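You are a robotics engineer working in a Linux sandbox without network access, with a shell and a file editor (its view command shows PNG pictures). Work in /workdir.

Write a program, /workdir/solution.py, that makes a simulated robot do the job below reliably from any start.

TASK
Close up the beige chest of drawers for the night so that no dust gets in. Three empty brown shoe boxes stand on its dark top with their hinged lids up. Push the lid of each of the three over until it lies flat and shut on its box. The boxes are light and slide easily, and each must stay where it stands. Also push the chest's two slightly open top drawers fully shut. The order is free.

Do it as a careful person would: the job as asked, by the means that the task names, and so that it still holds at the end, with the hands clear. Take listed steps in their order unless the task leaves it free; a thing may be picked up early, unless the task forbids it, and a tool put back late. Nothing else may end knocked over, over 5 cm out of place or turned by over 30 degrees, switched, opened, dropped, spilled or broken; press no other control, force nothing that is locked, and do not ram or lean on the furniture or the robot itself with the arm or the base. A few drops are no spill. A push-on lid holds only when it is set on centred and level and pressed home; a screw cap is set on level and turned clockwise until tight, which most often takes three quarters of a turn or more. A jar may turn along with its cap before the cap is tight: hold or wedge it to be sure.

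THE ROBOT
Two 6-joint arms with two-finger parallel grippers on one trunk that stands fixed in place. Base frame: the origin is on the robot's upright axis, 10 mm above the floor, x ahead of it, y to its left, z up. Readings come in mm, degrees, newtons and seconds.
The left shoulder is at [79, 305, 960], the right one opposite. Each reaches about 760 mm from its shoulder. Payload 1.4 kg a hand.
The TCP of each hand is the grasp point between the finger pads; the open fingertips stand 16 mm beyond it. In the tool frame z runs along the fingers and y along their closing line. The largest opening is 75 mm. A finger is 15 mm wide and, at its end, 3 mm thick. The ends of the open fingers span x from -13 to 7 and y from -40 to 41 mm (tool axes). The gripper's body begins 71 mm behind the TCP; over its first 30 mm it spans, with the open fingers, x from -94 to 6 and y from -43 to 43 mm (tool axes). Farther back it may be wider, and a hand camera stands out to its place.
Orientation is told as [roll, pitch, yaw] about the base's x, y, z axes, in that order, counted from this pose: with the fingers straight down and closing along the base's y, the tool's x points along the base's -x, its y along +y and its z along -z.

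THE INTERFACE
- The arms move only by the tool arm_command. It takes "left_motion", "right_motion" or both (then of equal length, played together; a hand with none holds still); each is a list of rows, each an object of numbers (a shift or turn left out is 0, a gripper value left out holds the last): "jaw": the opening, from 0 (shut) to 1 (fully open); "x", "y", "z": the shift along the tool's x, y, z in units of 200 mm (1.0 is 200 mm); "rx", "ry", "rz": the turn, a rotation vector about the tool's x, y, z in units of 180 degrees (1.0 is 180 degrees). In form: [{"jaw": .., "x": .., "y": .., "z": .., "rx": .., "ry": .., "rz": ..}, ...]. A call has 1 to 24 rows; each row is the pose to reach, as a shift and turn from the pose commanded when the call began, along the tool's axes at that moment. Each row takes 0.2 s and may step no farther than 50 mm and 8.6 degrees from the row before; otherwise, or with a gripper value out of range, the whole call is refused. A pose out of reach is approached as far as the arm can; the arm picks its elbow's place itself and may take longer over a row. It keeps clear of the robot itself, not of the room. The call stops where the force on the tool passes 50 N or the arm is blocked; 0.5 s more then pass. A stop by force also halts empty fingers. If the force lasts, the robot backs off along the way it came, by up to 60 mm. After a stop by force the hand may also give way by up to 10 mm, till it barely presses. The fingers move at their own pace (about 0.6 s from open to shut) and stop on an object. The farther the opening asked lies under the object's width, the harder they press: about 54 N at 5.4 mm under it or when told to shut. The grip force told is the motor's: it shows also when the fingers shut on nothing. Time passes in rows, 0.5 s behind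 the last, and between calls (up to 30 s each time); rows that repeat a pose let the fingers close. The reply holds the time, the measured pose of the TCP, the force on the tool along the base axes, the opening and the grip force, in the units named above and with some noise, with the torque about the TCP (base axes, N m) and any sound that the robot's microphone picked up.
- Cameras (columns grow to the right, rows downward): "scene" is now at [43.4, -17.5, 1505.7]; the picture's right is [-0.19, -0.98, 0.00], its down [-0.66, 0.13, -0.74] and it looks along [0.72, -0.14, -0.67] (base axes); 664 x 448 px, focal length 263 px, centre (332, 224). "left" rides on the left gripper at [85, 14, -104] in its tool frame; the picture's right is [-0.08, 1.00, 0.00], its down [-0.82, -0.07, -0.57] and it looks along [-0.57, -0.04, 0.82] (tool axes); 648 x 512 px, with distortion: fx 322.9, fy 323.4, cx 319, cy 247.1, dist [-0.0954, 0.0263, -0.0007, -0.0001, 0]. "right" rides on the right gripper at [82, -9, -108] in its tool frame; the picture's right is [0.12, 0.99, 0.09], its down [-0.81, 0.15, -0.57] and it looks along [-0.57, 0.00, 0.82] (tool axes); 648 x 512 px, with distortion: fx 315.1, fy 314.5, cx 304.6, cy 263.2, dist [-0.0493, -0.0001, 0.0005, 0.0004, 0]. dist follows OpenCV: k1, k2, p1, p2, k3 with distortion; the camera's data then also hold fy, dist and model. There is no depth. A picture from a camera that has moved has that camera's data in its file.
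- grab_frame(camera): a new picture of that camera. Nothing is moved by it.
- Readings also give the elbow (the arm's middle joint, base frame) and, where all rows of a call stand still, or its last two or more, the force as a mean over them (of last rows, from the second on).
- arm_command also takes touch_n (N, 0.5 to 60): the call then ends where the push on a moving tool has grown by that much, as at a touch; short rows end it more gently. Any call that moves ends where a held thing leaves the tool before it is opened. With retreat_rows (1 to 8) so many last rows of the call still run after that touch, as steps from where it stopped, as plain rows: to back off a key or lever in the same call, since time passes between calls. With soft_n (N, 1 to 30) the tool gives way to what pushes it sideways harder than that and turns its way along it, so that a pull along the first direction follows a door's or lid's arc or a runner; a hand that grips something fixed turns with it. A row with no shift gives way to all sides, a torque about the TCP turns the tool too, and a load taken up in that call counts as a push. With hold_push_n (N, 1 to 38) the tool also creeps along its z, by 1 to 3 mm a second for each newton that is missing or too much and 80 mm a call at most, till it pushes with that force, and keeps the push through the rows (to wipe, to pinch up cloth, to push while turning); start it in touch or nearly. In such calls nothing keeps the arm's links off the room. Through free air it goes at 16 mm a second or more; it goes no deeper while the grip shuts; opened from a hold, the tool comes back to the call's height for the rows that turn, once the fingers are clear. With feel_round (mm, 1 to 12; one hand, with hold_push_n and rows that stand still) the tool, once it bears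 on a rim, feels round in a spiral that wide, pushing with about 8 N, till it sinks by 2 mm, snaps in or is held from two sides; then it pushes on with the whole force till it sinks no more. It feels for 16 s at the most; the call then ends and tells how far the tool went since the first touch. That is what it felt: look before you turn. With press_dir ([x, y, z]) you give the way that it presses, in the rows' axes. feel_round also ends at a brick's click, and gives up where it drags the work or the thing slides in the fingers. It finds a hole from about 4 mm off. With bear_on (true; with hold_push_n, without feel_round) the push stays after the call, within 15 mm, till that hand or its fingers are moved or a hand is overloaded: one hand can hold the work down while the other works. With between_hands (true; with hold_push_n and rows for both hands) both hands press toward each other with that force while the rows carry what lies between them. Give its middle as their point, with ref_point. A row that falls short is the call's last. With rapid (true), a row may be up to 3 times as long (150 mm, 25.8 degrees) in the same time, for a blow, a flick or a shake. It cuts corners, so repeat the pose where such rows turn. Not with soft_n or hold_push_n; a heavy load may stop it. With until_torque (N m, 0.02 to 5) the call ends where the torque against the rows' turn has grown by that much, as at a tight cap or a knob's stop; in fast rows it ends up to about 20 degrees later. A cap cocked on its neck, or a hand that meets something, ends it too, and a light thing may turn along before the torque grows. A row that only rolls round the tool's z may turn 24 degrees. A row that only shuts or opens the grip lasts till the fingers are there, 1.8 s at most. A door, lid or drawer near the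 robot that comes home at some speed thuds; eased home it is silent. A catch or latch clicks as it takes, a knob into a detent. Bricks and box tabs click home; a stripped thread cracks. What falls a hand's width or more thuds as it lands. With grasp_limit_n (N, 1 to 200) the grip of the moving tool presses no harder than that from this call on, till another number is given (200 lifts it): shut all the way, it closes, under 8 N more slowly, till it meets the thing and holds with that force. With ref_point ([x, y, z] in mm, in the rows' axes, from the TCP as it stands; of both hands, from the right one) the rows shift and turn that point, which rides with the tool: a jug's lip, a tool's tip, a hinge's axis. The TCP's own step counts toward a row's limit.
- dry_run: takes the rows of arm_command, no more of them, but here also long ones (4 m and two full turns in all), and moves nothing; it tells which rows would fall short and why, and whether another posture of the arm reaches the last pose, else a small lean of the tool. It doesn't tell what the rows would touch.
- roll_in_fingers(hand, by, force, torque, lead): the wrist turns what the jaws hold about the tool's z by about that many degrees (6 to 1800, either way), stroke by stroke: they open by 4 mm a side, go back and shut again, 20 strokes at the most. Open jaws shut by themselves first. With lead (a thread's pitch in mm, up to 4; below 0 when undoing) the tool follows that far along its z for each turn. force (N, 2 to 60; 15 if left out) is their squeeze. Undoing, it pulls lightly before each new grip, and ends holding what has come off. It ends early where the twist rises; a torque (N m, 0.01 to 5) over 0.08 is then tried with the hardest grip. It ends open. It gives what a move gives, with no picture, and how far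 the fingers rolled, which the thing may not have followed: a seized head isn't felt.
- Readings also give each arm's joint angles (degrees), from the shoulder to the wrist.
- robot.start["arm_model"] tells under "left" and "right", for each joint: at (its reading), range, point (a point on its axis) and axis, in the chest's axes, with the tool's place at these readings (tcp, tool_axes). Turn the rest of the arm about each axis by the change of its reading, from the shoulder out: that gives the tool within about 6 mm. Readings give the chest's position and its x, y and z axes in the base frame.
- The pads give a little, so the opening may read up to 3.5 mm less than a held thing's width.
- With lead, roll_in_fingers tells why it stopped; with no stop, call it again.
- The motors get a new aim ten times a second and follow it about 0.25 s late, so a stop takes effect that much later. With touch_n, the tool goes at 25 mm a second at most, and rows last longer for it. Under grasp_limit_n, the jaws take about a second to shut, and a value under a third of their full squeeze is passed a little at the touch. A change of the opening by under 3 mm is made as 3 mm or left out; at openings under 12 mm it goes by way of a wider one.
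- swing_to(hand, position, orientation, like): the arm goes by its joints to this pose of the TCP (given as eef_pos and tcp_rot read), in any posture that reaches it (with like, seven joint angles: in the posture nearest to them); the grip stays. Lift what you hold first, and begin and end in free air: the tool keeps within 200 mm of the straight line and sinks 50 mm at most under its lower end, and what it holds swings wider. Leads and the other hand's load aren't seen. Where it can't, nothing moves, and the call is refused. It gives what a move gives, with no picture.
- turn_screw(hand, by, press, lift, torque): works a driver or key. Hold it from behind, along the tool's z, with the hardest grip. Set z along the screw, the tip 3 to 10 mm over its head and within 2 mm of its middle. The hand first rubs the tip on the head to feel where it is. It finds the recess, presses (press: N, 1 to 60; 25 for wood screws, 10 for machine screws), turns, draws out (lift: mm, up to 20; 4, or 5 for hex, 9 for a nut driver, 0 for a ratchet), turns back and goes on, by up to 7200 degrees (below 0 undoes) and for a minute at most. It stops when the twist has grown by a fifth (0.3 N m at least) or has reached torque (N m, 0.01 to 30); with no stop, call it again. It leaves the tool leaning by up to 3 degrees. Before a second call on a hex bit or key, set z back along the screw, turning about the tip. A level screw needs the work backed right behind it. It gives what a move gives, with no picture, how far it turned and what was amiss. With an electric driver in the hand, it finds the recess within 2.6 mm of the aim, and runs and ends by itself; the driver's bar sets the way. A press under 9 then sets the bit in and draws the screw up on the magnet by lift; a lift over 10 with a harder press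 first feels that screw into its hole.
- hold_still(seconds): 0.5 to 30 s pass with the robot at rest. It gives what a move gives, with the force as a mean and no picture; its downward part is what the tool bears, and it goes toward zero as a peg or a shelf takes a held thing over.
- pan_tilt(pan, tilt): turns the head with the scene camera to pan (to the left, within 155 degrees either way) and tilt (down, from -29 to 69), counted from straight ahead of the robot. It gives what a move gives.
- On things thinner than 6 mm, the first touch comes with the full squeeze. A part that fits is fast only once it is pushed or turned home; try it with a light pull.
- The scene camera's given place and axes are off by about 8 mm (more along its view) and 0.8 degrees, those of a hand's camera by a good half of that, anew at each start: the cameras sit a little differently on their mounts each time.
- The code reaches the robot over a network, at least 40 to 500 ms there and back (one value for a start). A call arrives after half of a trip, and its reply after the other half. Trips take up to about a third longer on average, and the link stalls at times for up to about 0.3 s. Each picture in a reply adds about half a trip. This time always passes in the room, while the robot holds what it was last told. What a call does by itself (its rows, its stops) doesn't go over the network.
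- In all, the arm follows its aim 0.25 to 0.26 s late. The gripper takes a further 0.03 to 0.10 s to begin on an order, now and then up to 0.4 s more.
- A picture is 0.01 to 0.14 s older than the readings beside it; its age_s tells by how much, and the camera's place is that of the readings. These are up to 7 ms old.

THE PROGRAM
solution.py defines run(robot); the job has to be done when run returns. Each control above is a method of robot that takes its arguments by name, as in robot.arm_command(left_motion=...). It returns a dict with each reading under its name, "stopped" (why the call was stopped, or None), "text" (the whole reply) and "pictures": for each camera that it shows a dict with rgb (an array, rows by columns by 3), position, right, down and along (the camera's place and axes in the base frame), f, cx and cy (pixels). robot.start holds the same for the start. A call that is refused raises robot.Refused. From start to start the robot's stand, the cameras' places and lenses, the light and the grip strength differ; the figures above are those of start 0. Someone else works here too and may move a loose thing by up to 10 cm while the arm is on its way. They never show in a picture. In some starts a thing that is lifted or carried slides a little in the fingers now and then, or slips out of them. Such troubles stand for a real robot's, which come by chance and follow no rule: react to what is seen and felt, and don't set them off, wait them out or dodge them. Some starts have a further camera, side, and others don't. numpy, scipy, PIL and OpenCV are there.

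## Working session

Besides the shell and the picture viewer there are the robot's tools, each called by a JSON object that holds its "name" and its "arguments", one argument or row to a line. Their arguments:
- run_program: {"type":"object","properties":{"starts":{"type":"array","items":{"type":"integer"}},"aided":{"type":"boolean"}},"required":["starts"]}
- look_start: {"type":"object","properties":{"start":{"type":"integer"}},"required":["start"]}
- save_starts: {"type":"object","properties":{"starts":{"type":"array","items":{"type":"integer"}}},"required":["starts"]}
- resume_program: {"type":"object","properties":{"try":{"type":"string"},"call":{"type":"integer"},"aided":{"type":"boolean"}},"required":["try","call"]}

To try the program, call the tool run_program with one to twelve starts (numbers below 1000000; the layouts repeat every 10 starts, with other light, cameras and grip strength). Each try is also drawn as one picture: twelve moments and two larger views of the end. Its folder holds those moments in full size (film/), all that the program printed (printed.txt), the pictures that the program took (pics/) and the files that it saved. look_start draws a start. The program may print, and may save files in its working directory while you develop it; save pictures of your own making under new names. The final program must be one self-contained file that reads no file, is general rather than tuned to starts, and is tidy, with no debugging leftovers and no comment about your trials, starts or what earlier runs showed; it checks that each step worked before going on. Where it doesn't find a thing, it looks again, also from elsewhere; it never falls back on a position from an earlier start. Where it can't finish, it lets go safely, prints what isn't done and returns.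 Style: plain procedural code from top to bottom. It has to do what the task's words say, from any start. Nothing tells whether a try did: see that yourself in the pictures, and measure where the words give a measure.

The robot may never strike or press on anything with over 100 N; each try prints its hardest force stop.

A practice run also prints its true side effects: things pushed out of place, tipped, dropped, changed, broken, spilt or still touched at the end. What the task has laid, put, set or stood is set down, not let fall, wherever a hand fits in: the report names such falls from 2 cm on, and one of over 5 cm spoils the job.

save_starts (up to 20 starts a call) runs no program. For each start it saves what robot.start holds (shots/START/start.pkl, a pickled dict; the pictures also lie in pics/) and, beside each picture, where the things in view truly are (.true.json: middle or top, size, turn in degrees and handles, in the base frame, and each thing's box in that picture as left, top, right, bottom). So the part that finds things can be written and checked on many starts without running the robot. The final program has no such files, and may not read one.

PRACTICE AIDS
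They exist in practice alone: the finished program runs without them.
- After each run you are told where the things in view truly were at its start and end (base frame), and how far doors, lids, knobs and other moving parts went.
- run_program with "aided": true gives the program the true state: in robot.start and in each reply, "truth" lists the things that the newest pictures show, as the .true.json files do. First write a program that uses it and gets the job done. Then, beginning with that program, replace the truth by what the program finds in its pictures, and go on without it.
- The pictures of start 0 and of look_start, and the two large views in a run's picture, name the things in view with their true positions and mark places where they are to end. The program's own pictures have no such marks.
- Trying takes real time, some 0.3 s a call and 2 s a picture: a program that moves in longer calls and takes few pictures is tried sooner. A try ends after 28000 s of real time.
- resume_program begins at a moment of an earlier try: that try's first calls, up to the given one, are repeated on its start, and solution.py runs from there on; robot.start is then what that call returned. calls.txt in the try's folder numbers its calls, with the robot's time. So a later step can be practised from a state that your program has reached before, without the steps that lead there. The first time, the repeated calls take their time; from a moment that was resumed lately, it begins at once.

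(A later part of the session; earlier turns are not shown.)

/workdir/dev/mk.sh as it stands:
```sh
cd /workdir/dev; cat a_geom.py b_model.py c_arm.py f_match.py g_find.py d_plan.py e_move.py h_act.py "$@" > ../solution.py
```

View /workdir/runs/035_start4666/film.png

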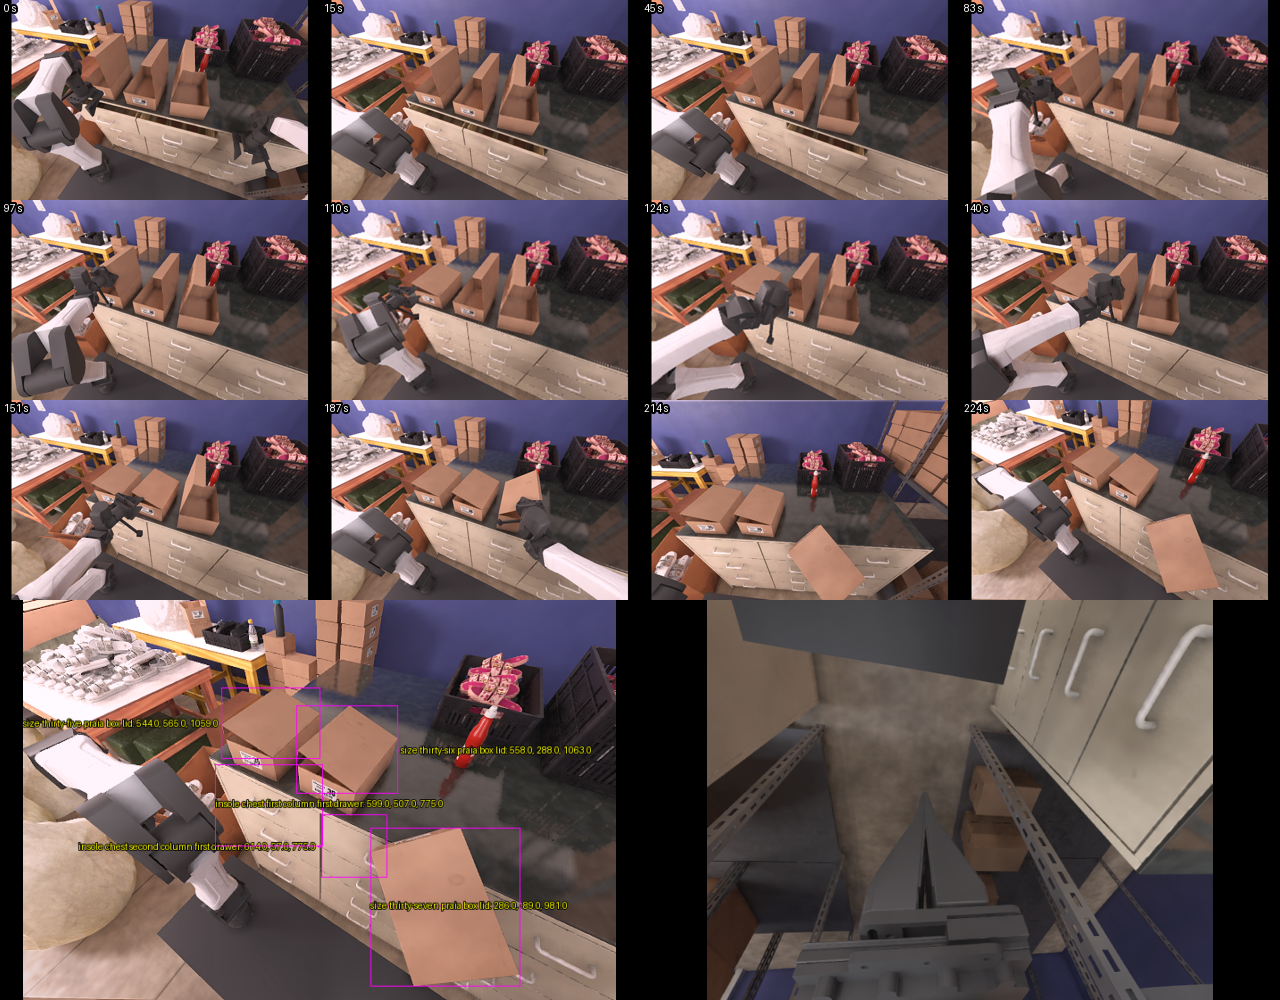

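View /workdir/runs/035_start4777/film.png

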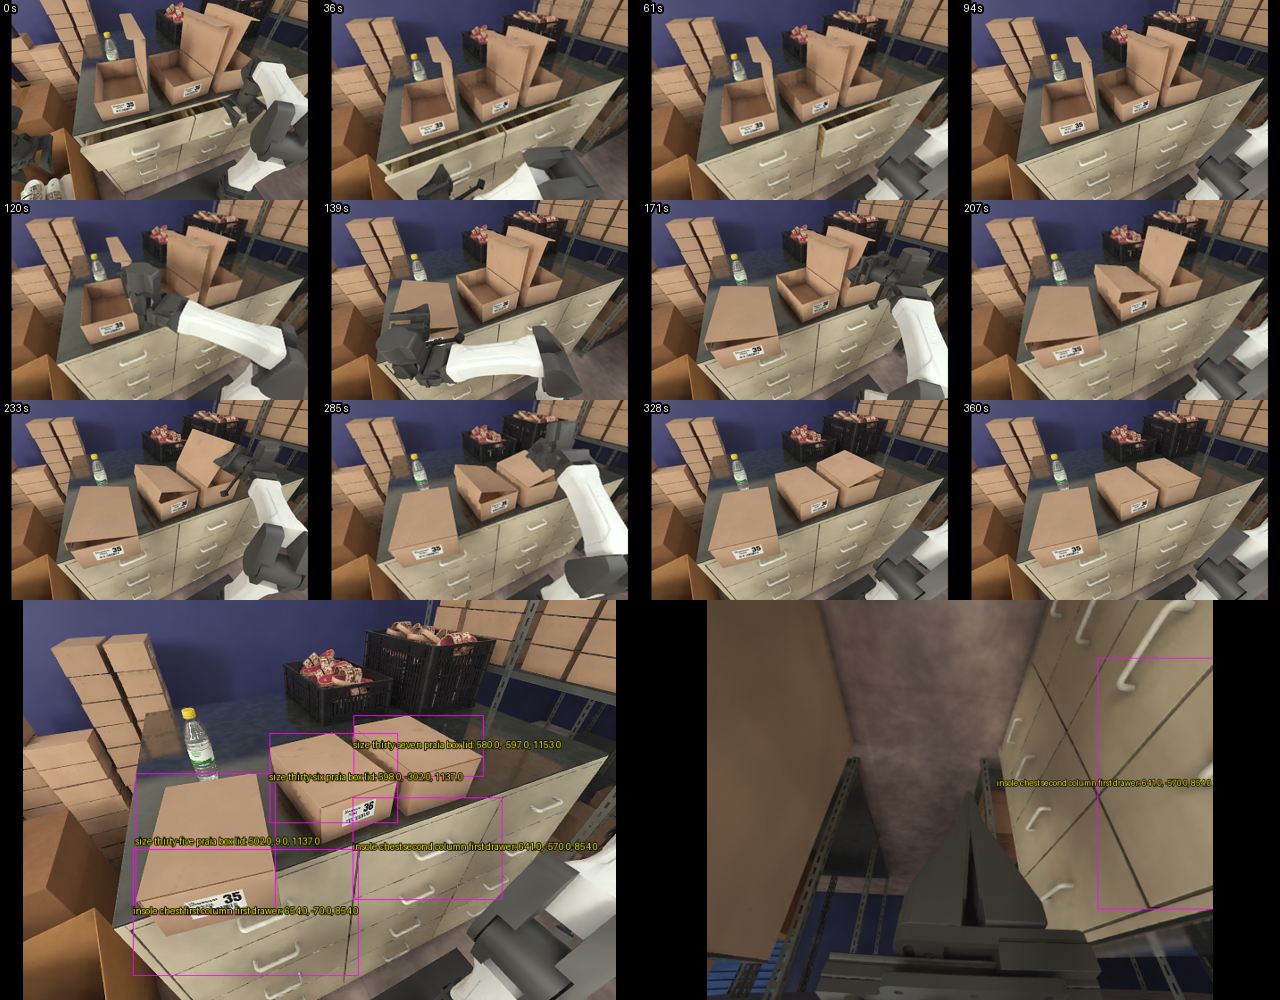

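```bash
cd /workdir; ls runs/035_start4666 runs/035_start4666/pics runs/035_start4666/film; cut -c1-200 runs/035_start4666/calls.txt | tail -50; cat dev/sheet.py; cat dev/z_log.py; cat dev/truthw.py; cat dev/brief2.py
```

```text
runs/035_start4666:
calls.txt
film
film.png
pics
printed.txt
solution.py

runs/035_start4666/film:
00_0s.png
01_15s.png
02_45s.png
03_83s.png
04_97s.png
05_110s.png
06_124s.png
07_140s.png
08_151s.png
09_187s.png
10_214s.png
11_224s.png

runs/035_start4666/pics:
000_left.json
000_left.png
000_right.json
000_right.png
000_scene.json
000_scene.png
000_side.json
000_side.png
009_scene.json
009_scene.png
011_scene.json
011_scene.png
025_scene.json
025_scene.png
039_scene.json
039_scene.png
043_left.json
043_left.png
046_left.json
046_left.png
047_scene.json
047_scene.png
053_scene.json
053_scene.png
055_scene.json
055_scene.png
057_scene.json
057_scene.png
059_scene.json
059_scene.png
065_scene.json
065_scene.png
070_scene.json
070_scene.png
075_left.json
075_left.png
078_left.json
078_left.png
079_scene.json
079_scene.png
085_scene.json
085_scene.png
087_scene.json
087_scene.png
089_scene.json
089_scene.png
091_scene.json
091_scene.png
096_scene.json
096_scene.png
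100_scene.json
100_scene.png
105_right.json
105_right.png
107_right.json
107_right.png
108_scene.json
108_scene.png
113_scene.json
113_scene.png
115_scene.json
115_scene.png
117_scene.json
117_scene.png
122_scene.json
122_scene.png
130_scene.json
130_scene.png
132_scene.json
132_scene.png
134_scene.json
134_scene.png
136_scene.json
136_scene.png
138_scene.json
138_scene.png
70 141.2 s grab_frame
71 142.8 s arm_command
72 142.8 s grab_frame
73 144.4 s arm_command
74 144.5 s grab_frame
75 145.9 s arm_command
76 148.1 s arm_command
77 149.2 s arm_command
78 151.4 s arm_command
79 151.4 s grab_frame
80 156.5 s arm_command
81 157.6 s arm_command
82 158.4 s swing_to
83 158.4 s grab_frame
84 165.8 s arm_command
85 169.9 s arm_command
86 171.5 s arm_command
87 171.6 s grab_frame
88 175.2 s arm_command
89 175.2 s grab_frame
90 176.1 s grab_frame
91 178.9 s arm_command
92 180.2 s arm_command
93 182.0 s arm_command
94 184.1 s arm_command
95 184.1 s grab_frame
96 185.7 s arm_command
97 185.8 s grab_frame
98 187.4 s arm_command
99 187.4 s grab_frame
100 188.6 s arm_command
101 190.8 s arm_command
102 191.9 s arm_command
103 194.1 s arm_command
104 194.2 s grab_frame
105 196.4 s arm_command
106 202.2 s arm_command
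107 207.6 s arm_command
108 209.0 s arm_command
109 209.9 s arm_command
110 210.7 s swing_to
111 210.7 s grab_frame
112 213.8 s pan_tilt
113 213.8 s grab_frame
114 217.2 s pan_tilt
115 217.2 s grab_frame
116 220.4 s pan_tilt
117 220.5 s grab_frame
118 223.6 s pan_tilt
119 223.6 s grab_frame
import sys,glob
from PIL import Image
d=sys.argv[1];names=sum((sorted(glob.glob(f'/workdir/runs/{d}/pics/{n}.png')) for n in sys.argv[2:]),[]);cols=3
ims=[Image.open(n).convert('RGB').resize((640,450)) for n in names]
S=Image.new('RGB',(640*cols,450*((len(ims)+cols-1)//cols)))
for i,m in enumerate(ims): S.paste(m,(640*(i%cols),450*(i//cols)))
S.save('/workdir/dev/sheet.png');print(names)

# ======== development logging (never part of the final file)
import pickle
np.set_printoptions(precision=1,suppress=True,linewidth=200)
LOG=[];TT={};ST={'tag':'first'};OUT=[]
def say(*a): OUT.append(' '.join(str(x) for x in a))
def upd(r):
    t=r.get('truth') or [];t=t['things'] if isinstance(t,dict) else t
    for x in t: TT[x['name']]=x
def tw():
    try: return true_world(list(TT.values()))
    except Exception: return None
def tstate():
    w=tw()
    if w is None or 'job' not in ST: return ''
    k,i=ST['job'];w0=ST.setdefault('w0',w)
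    if k=='shut_drawer': return f"out {w['drawers'][i]:.1f}"
    h0,A,_,_=box_frames(w0['chest'],w0['boxes'][i]);h=box_frames(w0['chest'],w['boxes'][i])[0]
    return f"near {((h-h0)@A)[:2]} yaw {w['boxes'][i][2]-w0['boxes'][i][2]:.1f} lid {w['boxes'][i][3]:.1f} up {w['z'][i]-w0['z'][i]:.0f}"
class Spy:
    def __init__(s,r): s.r=r;s.start=r.start;s.Refused=r.Refused;upd(r.start)
    def __getattr__(s,n):
        def f(**k):
            r=getattr(s.r,n)(**k);upd(r);rig=ST.get('rig')
            if n=='grab_frame':
                LOG.append({'tag':ST['tag'],'job':ST.get('job'),'cam':k['camera'],'pic':r['pictures'][k['camera']],'truth':list(TT.values()),'reading':{a:v for a,v in rig['reading'].items() if a not in('pictures','truth')},'aim':{a['name']:a['aim'] for a in rig['arms']},'error':{a['name']:a['error'].copy() for a in rig['arms']},'args':copy.deepcopy(ST.get('args'))})
            elif 'out of reach' in r['text']: say('   ! REACH',[l for l in r['text'].split('\n') if 'out of reach' in l],[k for k in r if 'reach' in k])
            elif r.get('stopped') or r.get('heard'): say('   !',n,r.get('stopped'),r.get('heard'))
            return r
        return f
def wrap(name,pre=None,post=None):
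    f=globals()[name]
    def g(*a,**k):
        if pre: pre(*a,**k)
        r=f(*a,**k)
        if post: post(r,*a,**k)
        return r
    globals()[name]=g
wrap('evidence',None,lambda r,*a:ST.update(ev=np.array(r)*[1,100]))
wrap('park',lambda rig,s:ST.update(rig=rig,quiet=True),lambda r,*a:(ST.update(quiet=False),r or say('PARK FAILED')))
for _n in('shut_drawer','press_lid','tip_lid'): wrap(_n,lambda rig,sc,i,at,n=_n:(ST.update(job=(n,i),sc=copy.deepcopy(sc)),say(n,i,at,'t',round(rig['reading']['clock']),tstate())),lambda r,rig,sc,i,at,n=_n:say('=',n,i,ST.get('hand'),tstate()))
def _mv(r,rig,h,poses,*a,**k):
    if ST.get('quiet'): return
    arm=h;h=ST['hand']=arm['name'];rd=rig['reading']
    say('   mv',tstate(),'gap',rd[h+'_finger_gap'],'F',np.array(rd[h+'_contact_force']),'lag',read_pose(rd,h)[0]-arm['aim'][0],np.array(rd[h+'_joint angles']).round())
wrap('move',None,_mv)
def _lk(r,rig,sc,find):
    w=tw()
    say(' look',None if r is None else (r['drawers'],np.array(r['boxes'])[:,3]),'true',w and (w['drawers'],np.array(w['boxes'])[:,3]))
wrap('look',lambda rig,sc,find:ST.update(tag='aimed' if find is find_boxes else 'look',args=sc),_lk)
def _wb(r,rig,sc,i,h,g):
    if r is None: return say('  watch None',ST['ev'],'| true',tstate())
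    b=ST['sc']['boxes'][i];h0,A,_,_=box_frames(sc['chest'],b);hg,_,lid,_=box_frames(sc['chest'],r);p,t=true_pose(h)
    say('  watch',((hg-h0)@A)[:2],np.array([r[2]-b[2],r[3]]),ST['ev'],'aside',round((hg-p-t@FORK_MIDDLE)@lid[:,2]-CARD/2,1),'| true',tstate())
wrap('watch_box',lambda rig,*a:ST.update(tag='watch',args=a),_wb)
wrap('sight_hand',lambda rig,*a:ST.update(tag='sight',args=a,p0=true_pose(a[2])),lambda r,rig,c,b,h,s:say('  sight',r,ST['ev'],'err',h['error'],'moved',true_pose(h)[0]-ST['p0'][0]))
_run=run
def run(robot):
    try: _run(Spy(robot))
    finally:
        pickle.dump(LOG,open('log.pkl','wb'));open('trace.txt','w').write('\n'.join(OUT)+'\n')
        w=tw()
        if w and 'w0' in ST: print('END',w['drawers'],np.array(w['boxes'])[:,3],'moved',np.linalg.norm((np.array(w['boxes'])-ST['w0']['boxes'])[:,:2],axis=1),'yaw',(np.array(w['boxes'])-ST['w0']['boxes'])[:,2])
def true_world(T):
    """world; w['floor'] must be put in FLOOR for exact heights"""
    d=[[t for t in T if n+' column first' in t['name']][0] for n in ('first','second')]
    h1,h2=[np.array(x['handles'][0]) for x in d]
    u=-unit(np.array(d[0]['axis']))
    for _ in range(2):
        v=unit(h1-h2+np.array(d[0]['centre'])-d[1]['centre']+2*u*(d[0]['now']-d[1]['now']));u=np.array([v[1],-v[0],0])
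    s=d[0]['shut_open'][1]/420
    o=(h1+h2)/2+u*((d[0]['now']+d[1]['now'])/2+HANDLE_OUT*s)
    L=[[t for t in T if n in t['name']][0] for n in ('five','six','seven')]
    top=np.mean([L[0]['pivot'][2]-110*s,L[2]['pivot'][2]-126*s])
    w={'chest':np.array([o[0],o[1],np.degrees(np.arctan2(u[1],u[0])),s]),'floor':top-1000*s,'drawers':np.array([x['now'] for x in d]),'boxes':[],'z':[l['pivot'][2] for l in L]}
    for l,sg,H in zip(L,(1,1,-1),(110-HINGE_RISE,110-HINGE_RISE,126-HINGE_RISE)):
        a=unit(np.array(l['axis']))*sg
        c=np.array(l['pivot'])+np.cross(UP,a)*sg*BOX_WIDTH/2*s
        w['boxes'].append(np.array([c[0],c[1],np.degrees(np.arctan2(a[1],a[0])),l['now'],H,1.0,sg]))
    return w
import sys,re,glob
for d in sorted(sum((glob.glob('/workdir/runs/'+p) for p in sys.argv[1:]),[])):
    print('##',d.split('/')[-1]);job='';mv=[]
    for l in open(d+'/trace.txt'):
        l=re.sub(r' +',' ',l.rstrip()).replace('[ ','[').replace(' ]',']')
        m=re.search(r'near \[(\S+) (\S+)\] yaw (\S+) lid (\S+) up (\S+)',l)
        st=m and '{3:.0f}°({0:.0f},{1:.0f},{2:.0f})'.format(*map(float,m.groups())).replace('-0,','0,').replace('-0)','0)')+(f'^{m[5]}' if abs(float(m[5]))>1 else '')
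        if re.match('tip_lid|press_lid|shut_dr',l): job=' '.join(l.split()[:3]);mv=[]
        elif l.startswith('= '):
            if not(job.startswith('shut') and job.endswith('0') and '0.0' in l): print(job,l.split()[3][0],*mv,l[-9:] if job.startswith('shut') else '')
        elif l.startswith(' sight'):
            x=re.search(r'\[\S+ (\S+)\] err \[(.*?)\]',l);mv.append(('S' if 'True' in l else 'SFAIL')+f"{float(x[1]):.0f}"+('' if any(k[0]=='S' for k in mv) else str([round(float(v)) for v in x[2].split()[:3]]).replace(' ','')))
        elif l.startswith(' watch None'): mv.append('wNone')
        elif l.startswith(' mv') and st and st not in mv: mv.append(st)
        elif 'FAIL' in l or l.startswith(' look None') or (l.startswith(' !') and 'None thud' not in l): print(l[:170])
```

```bash
cd /workdir && python dev/sheet.py 035_start4666 107_right 108_scene 113_scene 115_scene 117_scene 122_scene; cp dev/sheet.png dev/sheet_a.png; ls runs/035_start4777/pics | grep png | head -30 | tr '\n' ' '
```

```text
['/workdir/runs/035_start4666/pics/107_right.png', '/workdir/runs/035_start4666/pics/108_scene.png', '/workdir/runs/035_start4666/pics/113_scene.png', '/workdir/runs/035_start4666/pics/115_scene.png', '/workdir/runs/035_start4666/pics/117_scene.png', '/workdir/runs/035_start4666/pics/122_scene.png']
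000_left.png 000_right.png 000_scene.png 000_side.png 009_scene.png 011_scene.png 029_scene.png 044_scene.png 049_right.png 052_right.png 053_scene.png 059_scene.png 061_scene.png 063_scene.png 065_scene.png 071_scene.png 078_scene.png 082_right.png 084_right.png 085_scene.png 090_scene.png 092_scene.png 094_scene.png 096_scene.png 101_scene.png 107_scene.png 110_right.png 113_right.png 114_scene.png 119_scene.png 
```

View /workdir/dev/sheet_a.png

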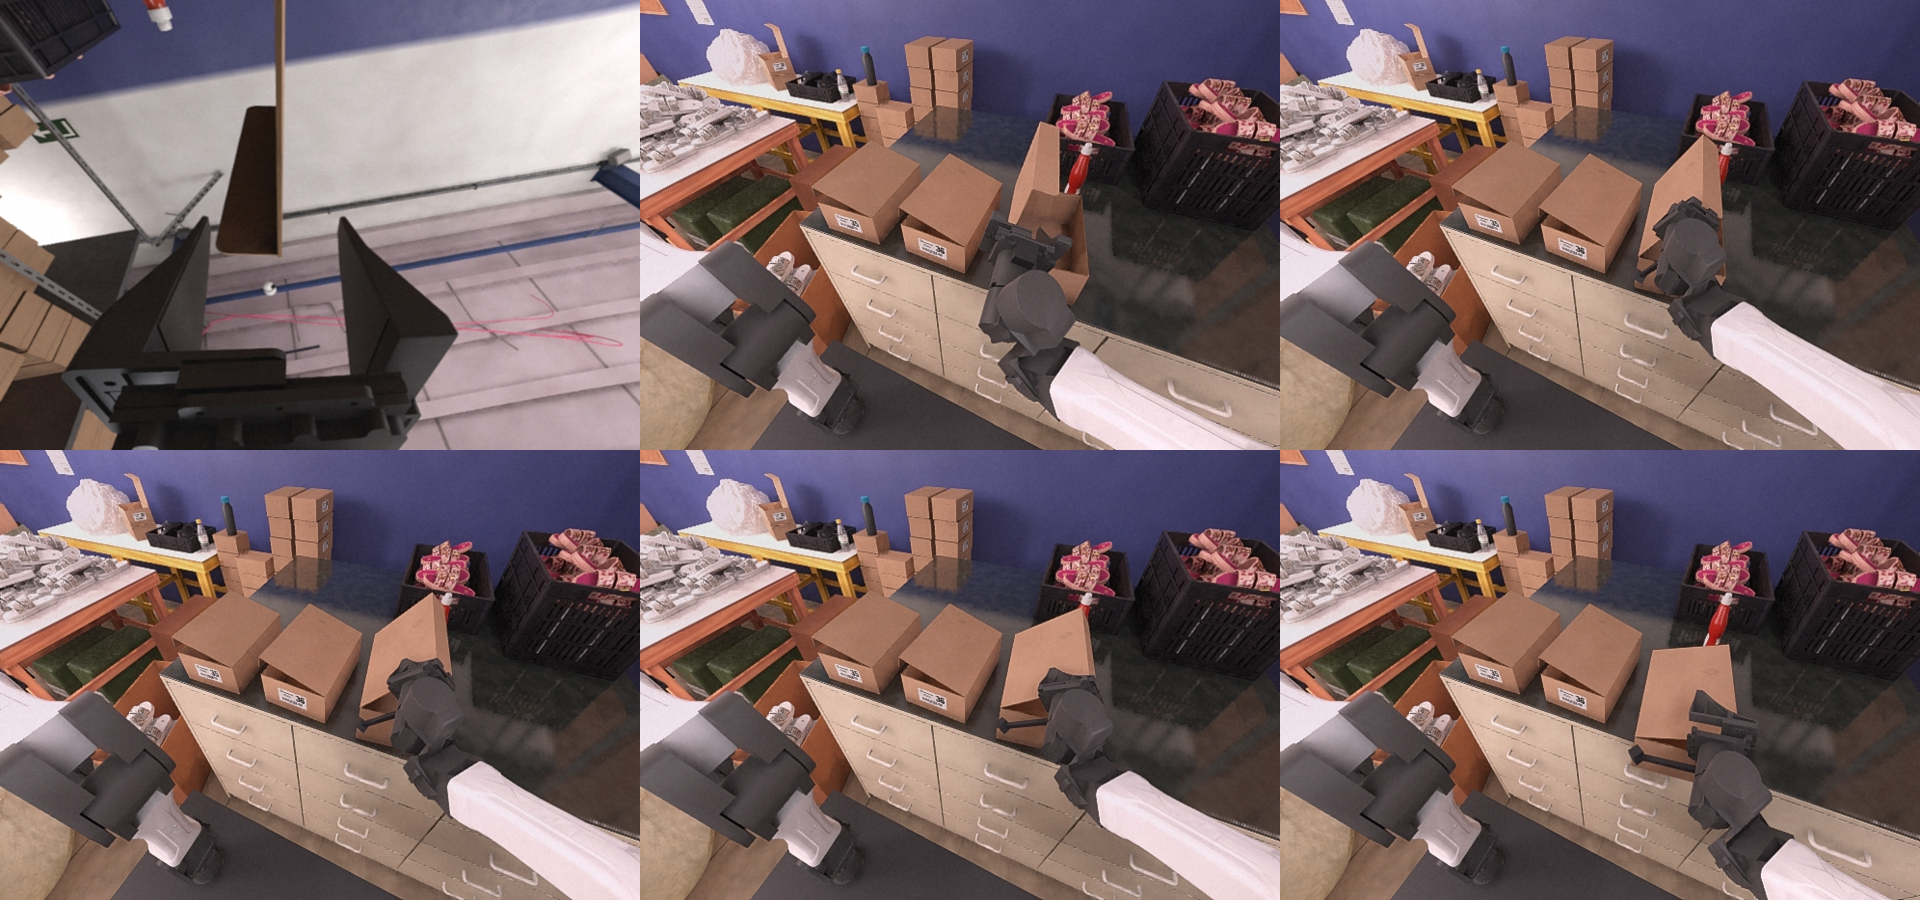

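```bash
cd /workdir && python dev/sheet.py 035_start4777 052_right 059_scene 063_scene 065_scene 071_scene 078_scene; cp dev/sheet.png dev/sheet_b.png; cd dev; sh mk.sh truthw.py z_log.py
```

```text
['/workdir/runs/035_start4777/pics/052_right.png', '/workdir/runs/035_start4777/pics/059_scene.png', '/workdir/runs/035_start4777/pics/063_scene.png', '/workdir/runs/035_start4777/pics/065_scene.png', '/workdir/runs/035_start4777/pics/071_scene.png', '/workdir/runs/035_start4777/pics/078_scene.png']
```

View /workdir/dev/sheet_b.png

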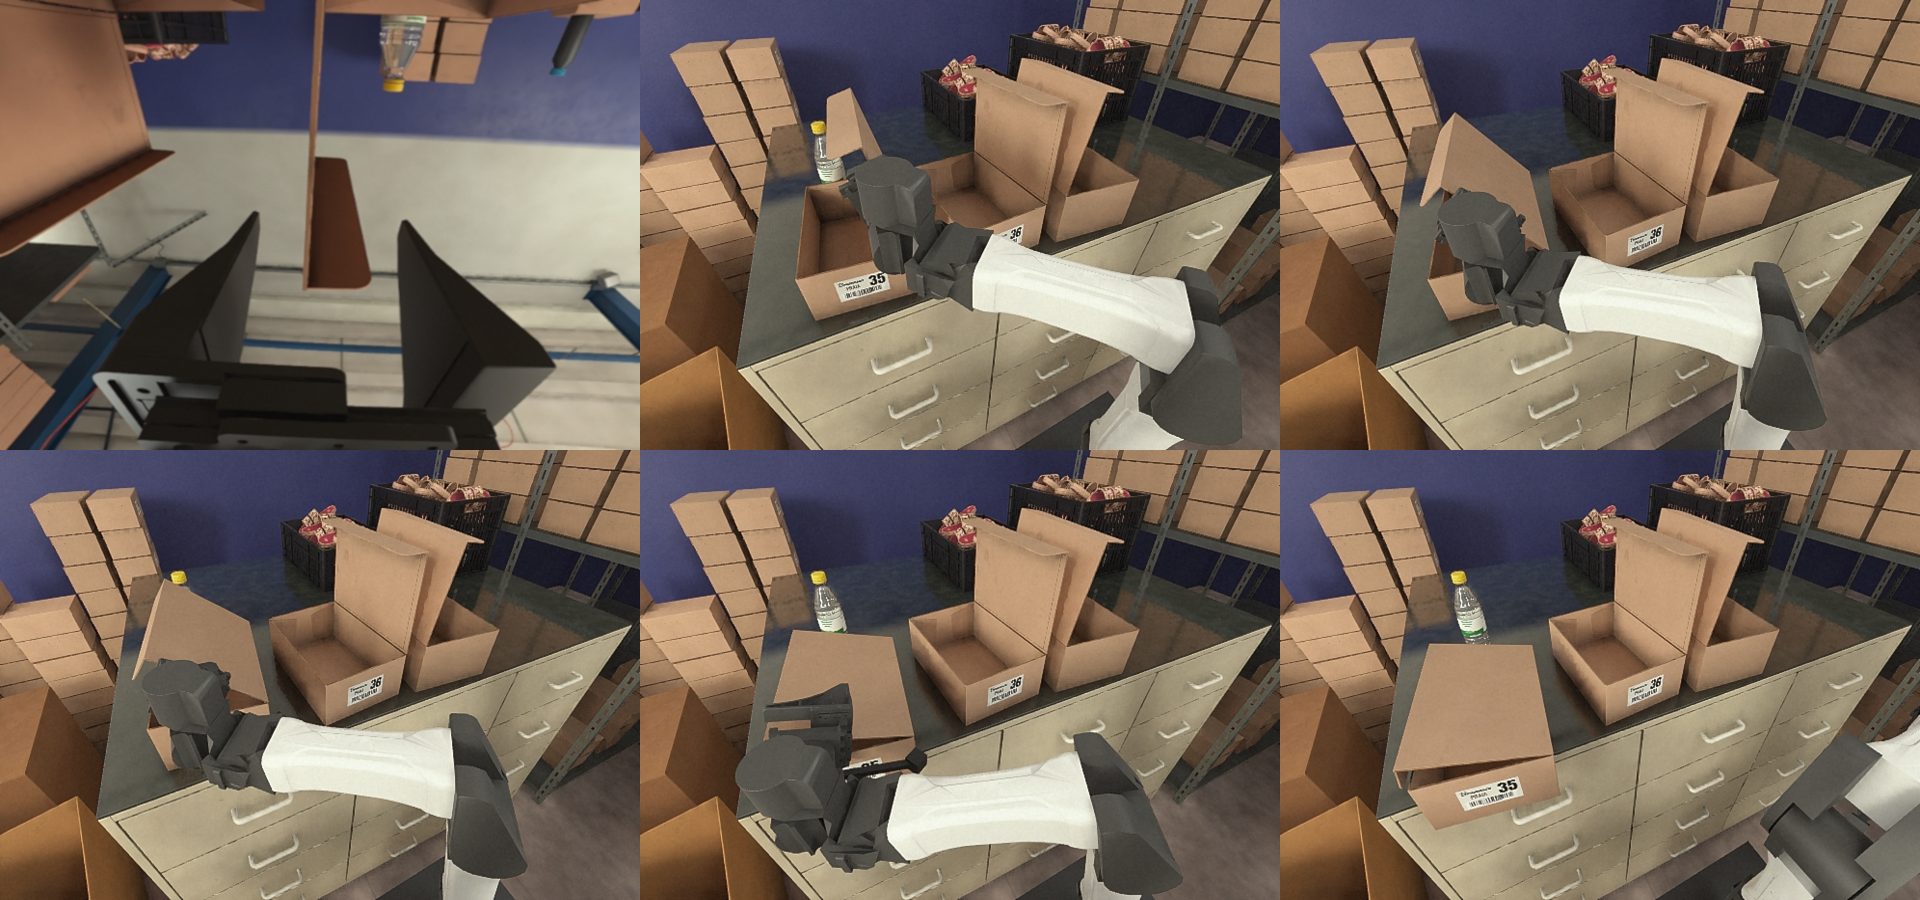

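{"name": "run_program", "arguments": {
  "starts": [4666,4777,4888],
  "aided": true
}}

```text
start 4666: the program ran to its end; ended at 292 s after 140 calls; force stops 0; side effects: none; picture: runs/036_start4666/film.png
truly, at the start (base frame, mm): size thirty-five praia box lid middle [548.0, 464.0, 1143.0], turned to 87.1 degrees (shut 0.0, open 165.0); size thirty-seven praia box lid middle [552.0, 93.0, 1156.0], turned to 79.9 degrees (shut 0.0, open 165.0); size thirty-six praia box lid middle [553.0, 193.0, 1143.0], turned to 85.5 degrees (shut 0.0, open 165.0); insole chest second column first drawer middle [559.0, 55.0, 775.0], slid to 55.4 (shut 0.0, open 388.0); insole chest first column first drawer middle [544.0, 506.0, 775.0], slid to 55.4 (shut 0.0, open 388.0); shoe box middle [542.0, 548.0, 982.0], turned -176.0 degrees; insole chest third column first drawer middle [629.0, -393.0, 775.0], slid to 0.0 (shut 0.0, open 388.0); insole middle [542.0, -56.0, 724.0], turned -175.0 degrees; shoe box middle [551.0, 274.0, 982.0], turned -178.0 degrees; shoe box middle [561.0, 23.0, 989.0], turned 8.0 degrees; insole middle [524.0, 505.0, 724.0], turned -179.0 degrees; insole middle [528.0, 394.0, 724.0], turned -179.0 degrees; insole middle [521.0, 616.0, 724.0], turned -177.0 degrees; insole middle [539.0, 55.0, 724.0], turned -177.0 degrees
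truly, at the end (base frame, mm): size thirty-five praia box lid middle [542.0, 566.0, 1030.0], turned to -0.0 degrees (shut 0.0, open 165.0); size thirty-seven praia box lid middle [574.0, 1.0, 1045.0], turned to -0.0 degrees (shut 0.0, open 165.0); size thirty-six praia box lid middle [557.0, 290.0, 1030.0], turned to -0.0 degrees (shut 0.0, open 165.0); insole chest second column first drawer middle [614.0, 57.0, 775.0], slid to -0.0 (shut 0.0, open 388.0); insole chest first column first drawer middle [599.0, 507.0, 775.0], slid to -0.0 (shut 0.0, open 388.0)
truly, parts that move: size thirty-five praia box lid turns from 0 (shut) to 165 (open) degrees: 87.1 at the start, -0 to 87.1 on the way, -0 at the end; size thirty-seven praia box lid turns from 0 (shut) to 165 (open) degrees: 79.9 at the start, -0 to 79.9 on the way, -0 at the end; size thirty-six praia box lid turns from 0 (shut) to 165 (open) degrees: 85.5 at the start, -0 to 85.5 on the way, -0 at the end; insole chest second column first drawer slides from 0 (shut) to 388 (open) mm: 55.4 at the start, -0 to 55.4 on the way, -0 at the end; insole chest first column first drawer slides from 0 (shut) to 388 (open) mm: 55.4 at the start, -0 to 55.4 on the way, -0 at the end; insole chest third column first drawer slides from 0 (shut) to 388 (open) mm: 0 at the start, 0 to 0 on the way, 0 at the end; insole chest first column second drawer slides from 0 (shut) to 388 (open) mm: 0 at the start, 0 to 0 on the way, 0 at the end; insole chest second column second drawer slides from 0 (shut) to 388 (open) mm: 0 at the start, 0 to 0 on the way, 0 at the end
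END [-0. -0.] [-0. -0. -0.] moved [ 2.8  5.7 11. ] yaw [-1.7 -3.4 -1.1]

start 4777: the program ran to its end; ended at 363 s after 146 calls; force stops 0; side effects: open box was pushed out of place; picture: runs/036_start4777/film.png
truly, at the start (base frame, mm): size thirty-five praia box lid middle [594.0, -130.0, 1263.0], turned to 91.8 degrees (shut 0.0, open 165.0); size thirty-seven praia box lid middle [583.0, -514.0, 1277.0], turned to 80.1 degrees (shut 0.0, open 165.0); size thirty-six praia box lid middle [600.0, -424.0, 1263.0], turned to 91.1 degrees (shut 0.0, open 165.0); insole chest second column first drawer middle [579.0, -568.0, 854.0], slid to 61.5 (shut 0.0, open 431.0); insole chest first column first drawer middle [593.0, -68.0, 854.0], slid to 61.5 (shut 0.0, open 431.0); shoe box middle [576.0, -592.0, 1091.0], turned -5.0 degrees; shoe box middle [594.0, -323.0, 1083.0], turned -176.0 degrees; insole middle [560.0, -445.0, 797.0], turned 179.0 degrees; insole middle [557.0, -568.0, 797.0], turned 179.0 degrees; insole middle [574.0, 55.0, 797.0], turned 180.0 degrees; shoe box middle [601.0, -27.0, 1083.0], turned 176.0 degrees
truly, at the end (base frame, mm): size thirty-five praia box lid middle [500.0, 5.0, 1137.0], turned to -0.0 degrees (shut 0.0, open 165.0); size thirty-seven praia box lid middle [577.0, -594.0, 1153.0], turned to -0.0 degrees (shut 0.0, open 165.0); size thirty-six praia box lid middle [597.0, -303.0, 1137.0], turned to -0.0 degrees (shut 0.0, open 165.0); insole chest second column first drawer middle [641.0, -570.0, 854.0], slid to -0.0 (shut 0.0, open 431.0); insole chest first column first drawer middle [654.0, -70.0, 854.0], slid to -0.0 (shut 0.0, open 431.0)
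truly, parts that move: size thirty-five praia box lid turns from 0 (shut) to 165 (open) degrees: 91.8 at the start, -0 to 91.8 on the way, -0 at the end; size thirty-seven praia box lid turns from 0 (shut) to 165 (open) degrees: 80.1 at the start, -0 to 80.5 on the way, -0 at the end; size thirty-six praia box lid turns from 0 (shut) to 165 (open) degrees: 91.1 at the start, -0 to 91.1 on the way, -0 at the end; insole chest second column first drawer slides from 0 (shut) to 431 (open) mm: 61.5 at the start, -0 to 61.5 on the way, -0 at the end; insole chest first column first drawer slides from 0 (shut) to 431 (open) mm: 61.5 at the start, -0 to 61.5 on the way, -0 at the end; insole chest first column second drawer slides from 0 (shut) to 431 (open) mm: 0 at the start, 0 to 0 on the way, 0 at the end; insole chest second column second drawer slides from 0 (shut) to 431 (open) mm: 0 at the start, 0 to 0 on the way, 0 at the end
END [-0. -0.] [-0. -0. -0.] moved [105.4   3.2  17. ] yaw [-6.4 -0.6  1.1]

start 4888: the program ran to its end; ended at 381 s after 168 calls; force stops 0; side effects: none; picture: runs/036_start4888/film.png
truly, at the start (base frame, mm): size thirty-five praia box lid middle [659.0, 182.0, 1172.0], turned to 86.0 degrees (shut 0.0, open 165.0); size thirty-seven praia box lid middle [648.0, -153.0, 1186.0], turned to 100.1 degrees (shut 0.0, open 165.0); size thirty-six praia box lid middle [646.0, -102.0, 1172.0], turned to 96.0 degrees (shut 0.0, open 165.0); insole chest second column first drawer middle [652.0, -240.0, 794.0], slid to 56.8 (shut 0.0, open 398.0); insole chest first column first drawer middle [659.0, 222.0, 794.0], slid to 56.8 (shut 0.0, open 398.0); insole middle [630.0, -353.0, 742.0], turned -178.0 degrees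; insole middle [632.0, -240.0, 742.0], turned -180.0 degrees; shoe box middle [649.0, -265.0, 1014.0], turned 1.0 degrees; insole middle [641.0, 336.0, 742.0], turned -180.0 degrees; shoe box middle [662.0, 266.0, 1006.0], turned 178.0 degrees; insole middle [639.0, 223.0, 742.0], turned 178.0 degrees; insole middle [634.0, -126.0, 742.0], turned -180.0 degrees; insole middle [637.0, 109.0, 742.0], turned 178.0 degrees; water bottle middle [669.0, -498.0, 1056.0], turned -118.0 degrees
truly, at the end (base frame, mm): size thirty-five praia box lid middle [665.0, 285.0, 1056.0], turned to -0.0 degrees (shut 0.0, open 165.0); size thirty-seven praia box lid middle [653.0, -282.0, 1071.0], turned to -0.0 degrees (shut 0.0, open 165.0); size thirty-six praia box lid middle [664.0, 18.0, 1056.0], turned to -0.0 degrees (shut 0.0, open 165.0); insole chest second column first drawer middle [709.0, -241.0, 794.0], slid to -0.0 (shut 0.0, open 398.0); insole chest first column first drawer middle [716.0, 222.0, 794.0], slid to -0.0 (shut 0.0, open 398.0)
truly, parts that move: size thirty-five praia box lid turns from 0 (shut) to 165 (open) degrees: 86 at the start, -0 to 86 on the way, -0 at the end; size thirty-seven praia box lid turns from 0 (shut) to 165 (open) degrees: 100.1 at the start, -0 to 100.1 on the way, -0 at the end; size thirty-six praia box lid turns from 0 (shut) to 165 (open) degrees: 96 at the start, -0 to 96 on the way, -0 at the end; insole chest second column first drawer slides from 0 (shut) to 398 (open) mm: 56.8 at the start, -0 to 56.8 on the way, -0 at the end; insole chest first column first drawer slides from 0 (shut) to 398 (open) mm: 56.8 at the start, -0 to 56.8 on the way, -0 at the end; insole chest first column second drawer slides from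 0 (shut) to 398 (open) mm: 0 at the start, 0 to 0 on the way, 0 at the end; insole chest second column second drawer slides from 0 (shut) to 398 (open) mm: 0 at the start, 0 to 0 on the way, 0 at the end
Not done: the lid of box 1 from the left was not seen to be shut.
END [-0. -0.] [-0. -0. -0.] moved [4.1 2.2 4.1] yaw [-0.6  0.   0. ]
```

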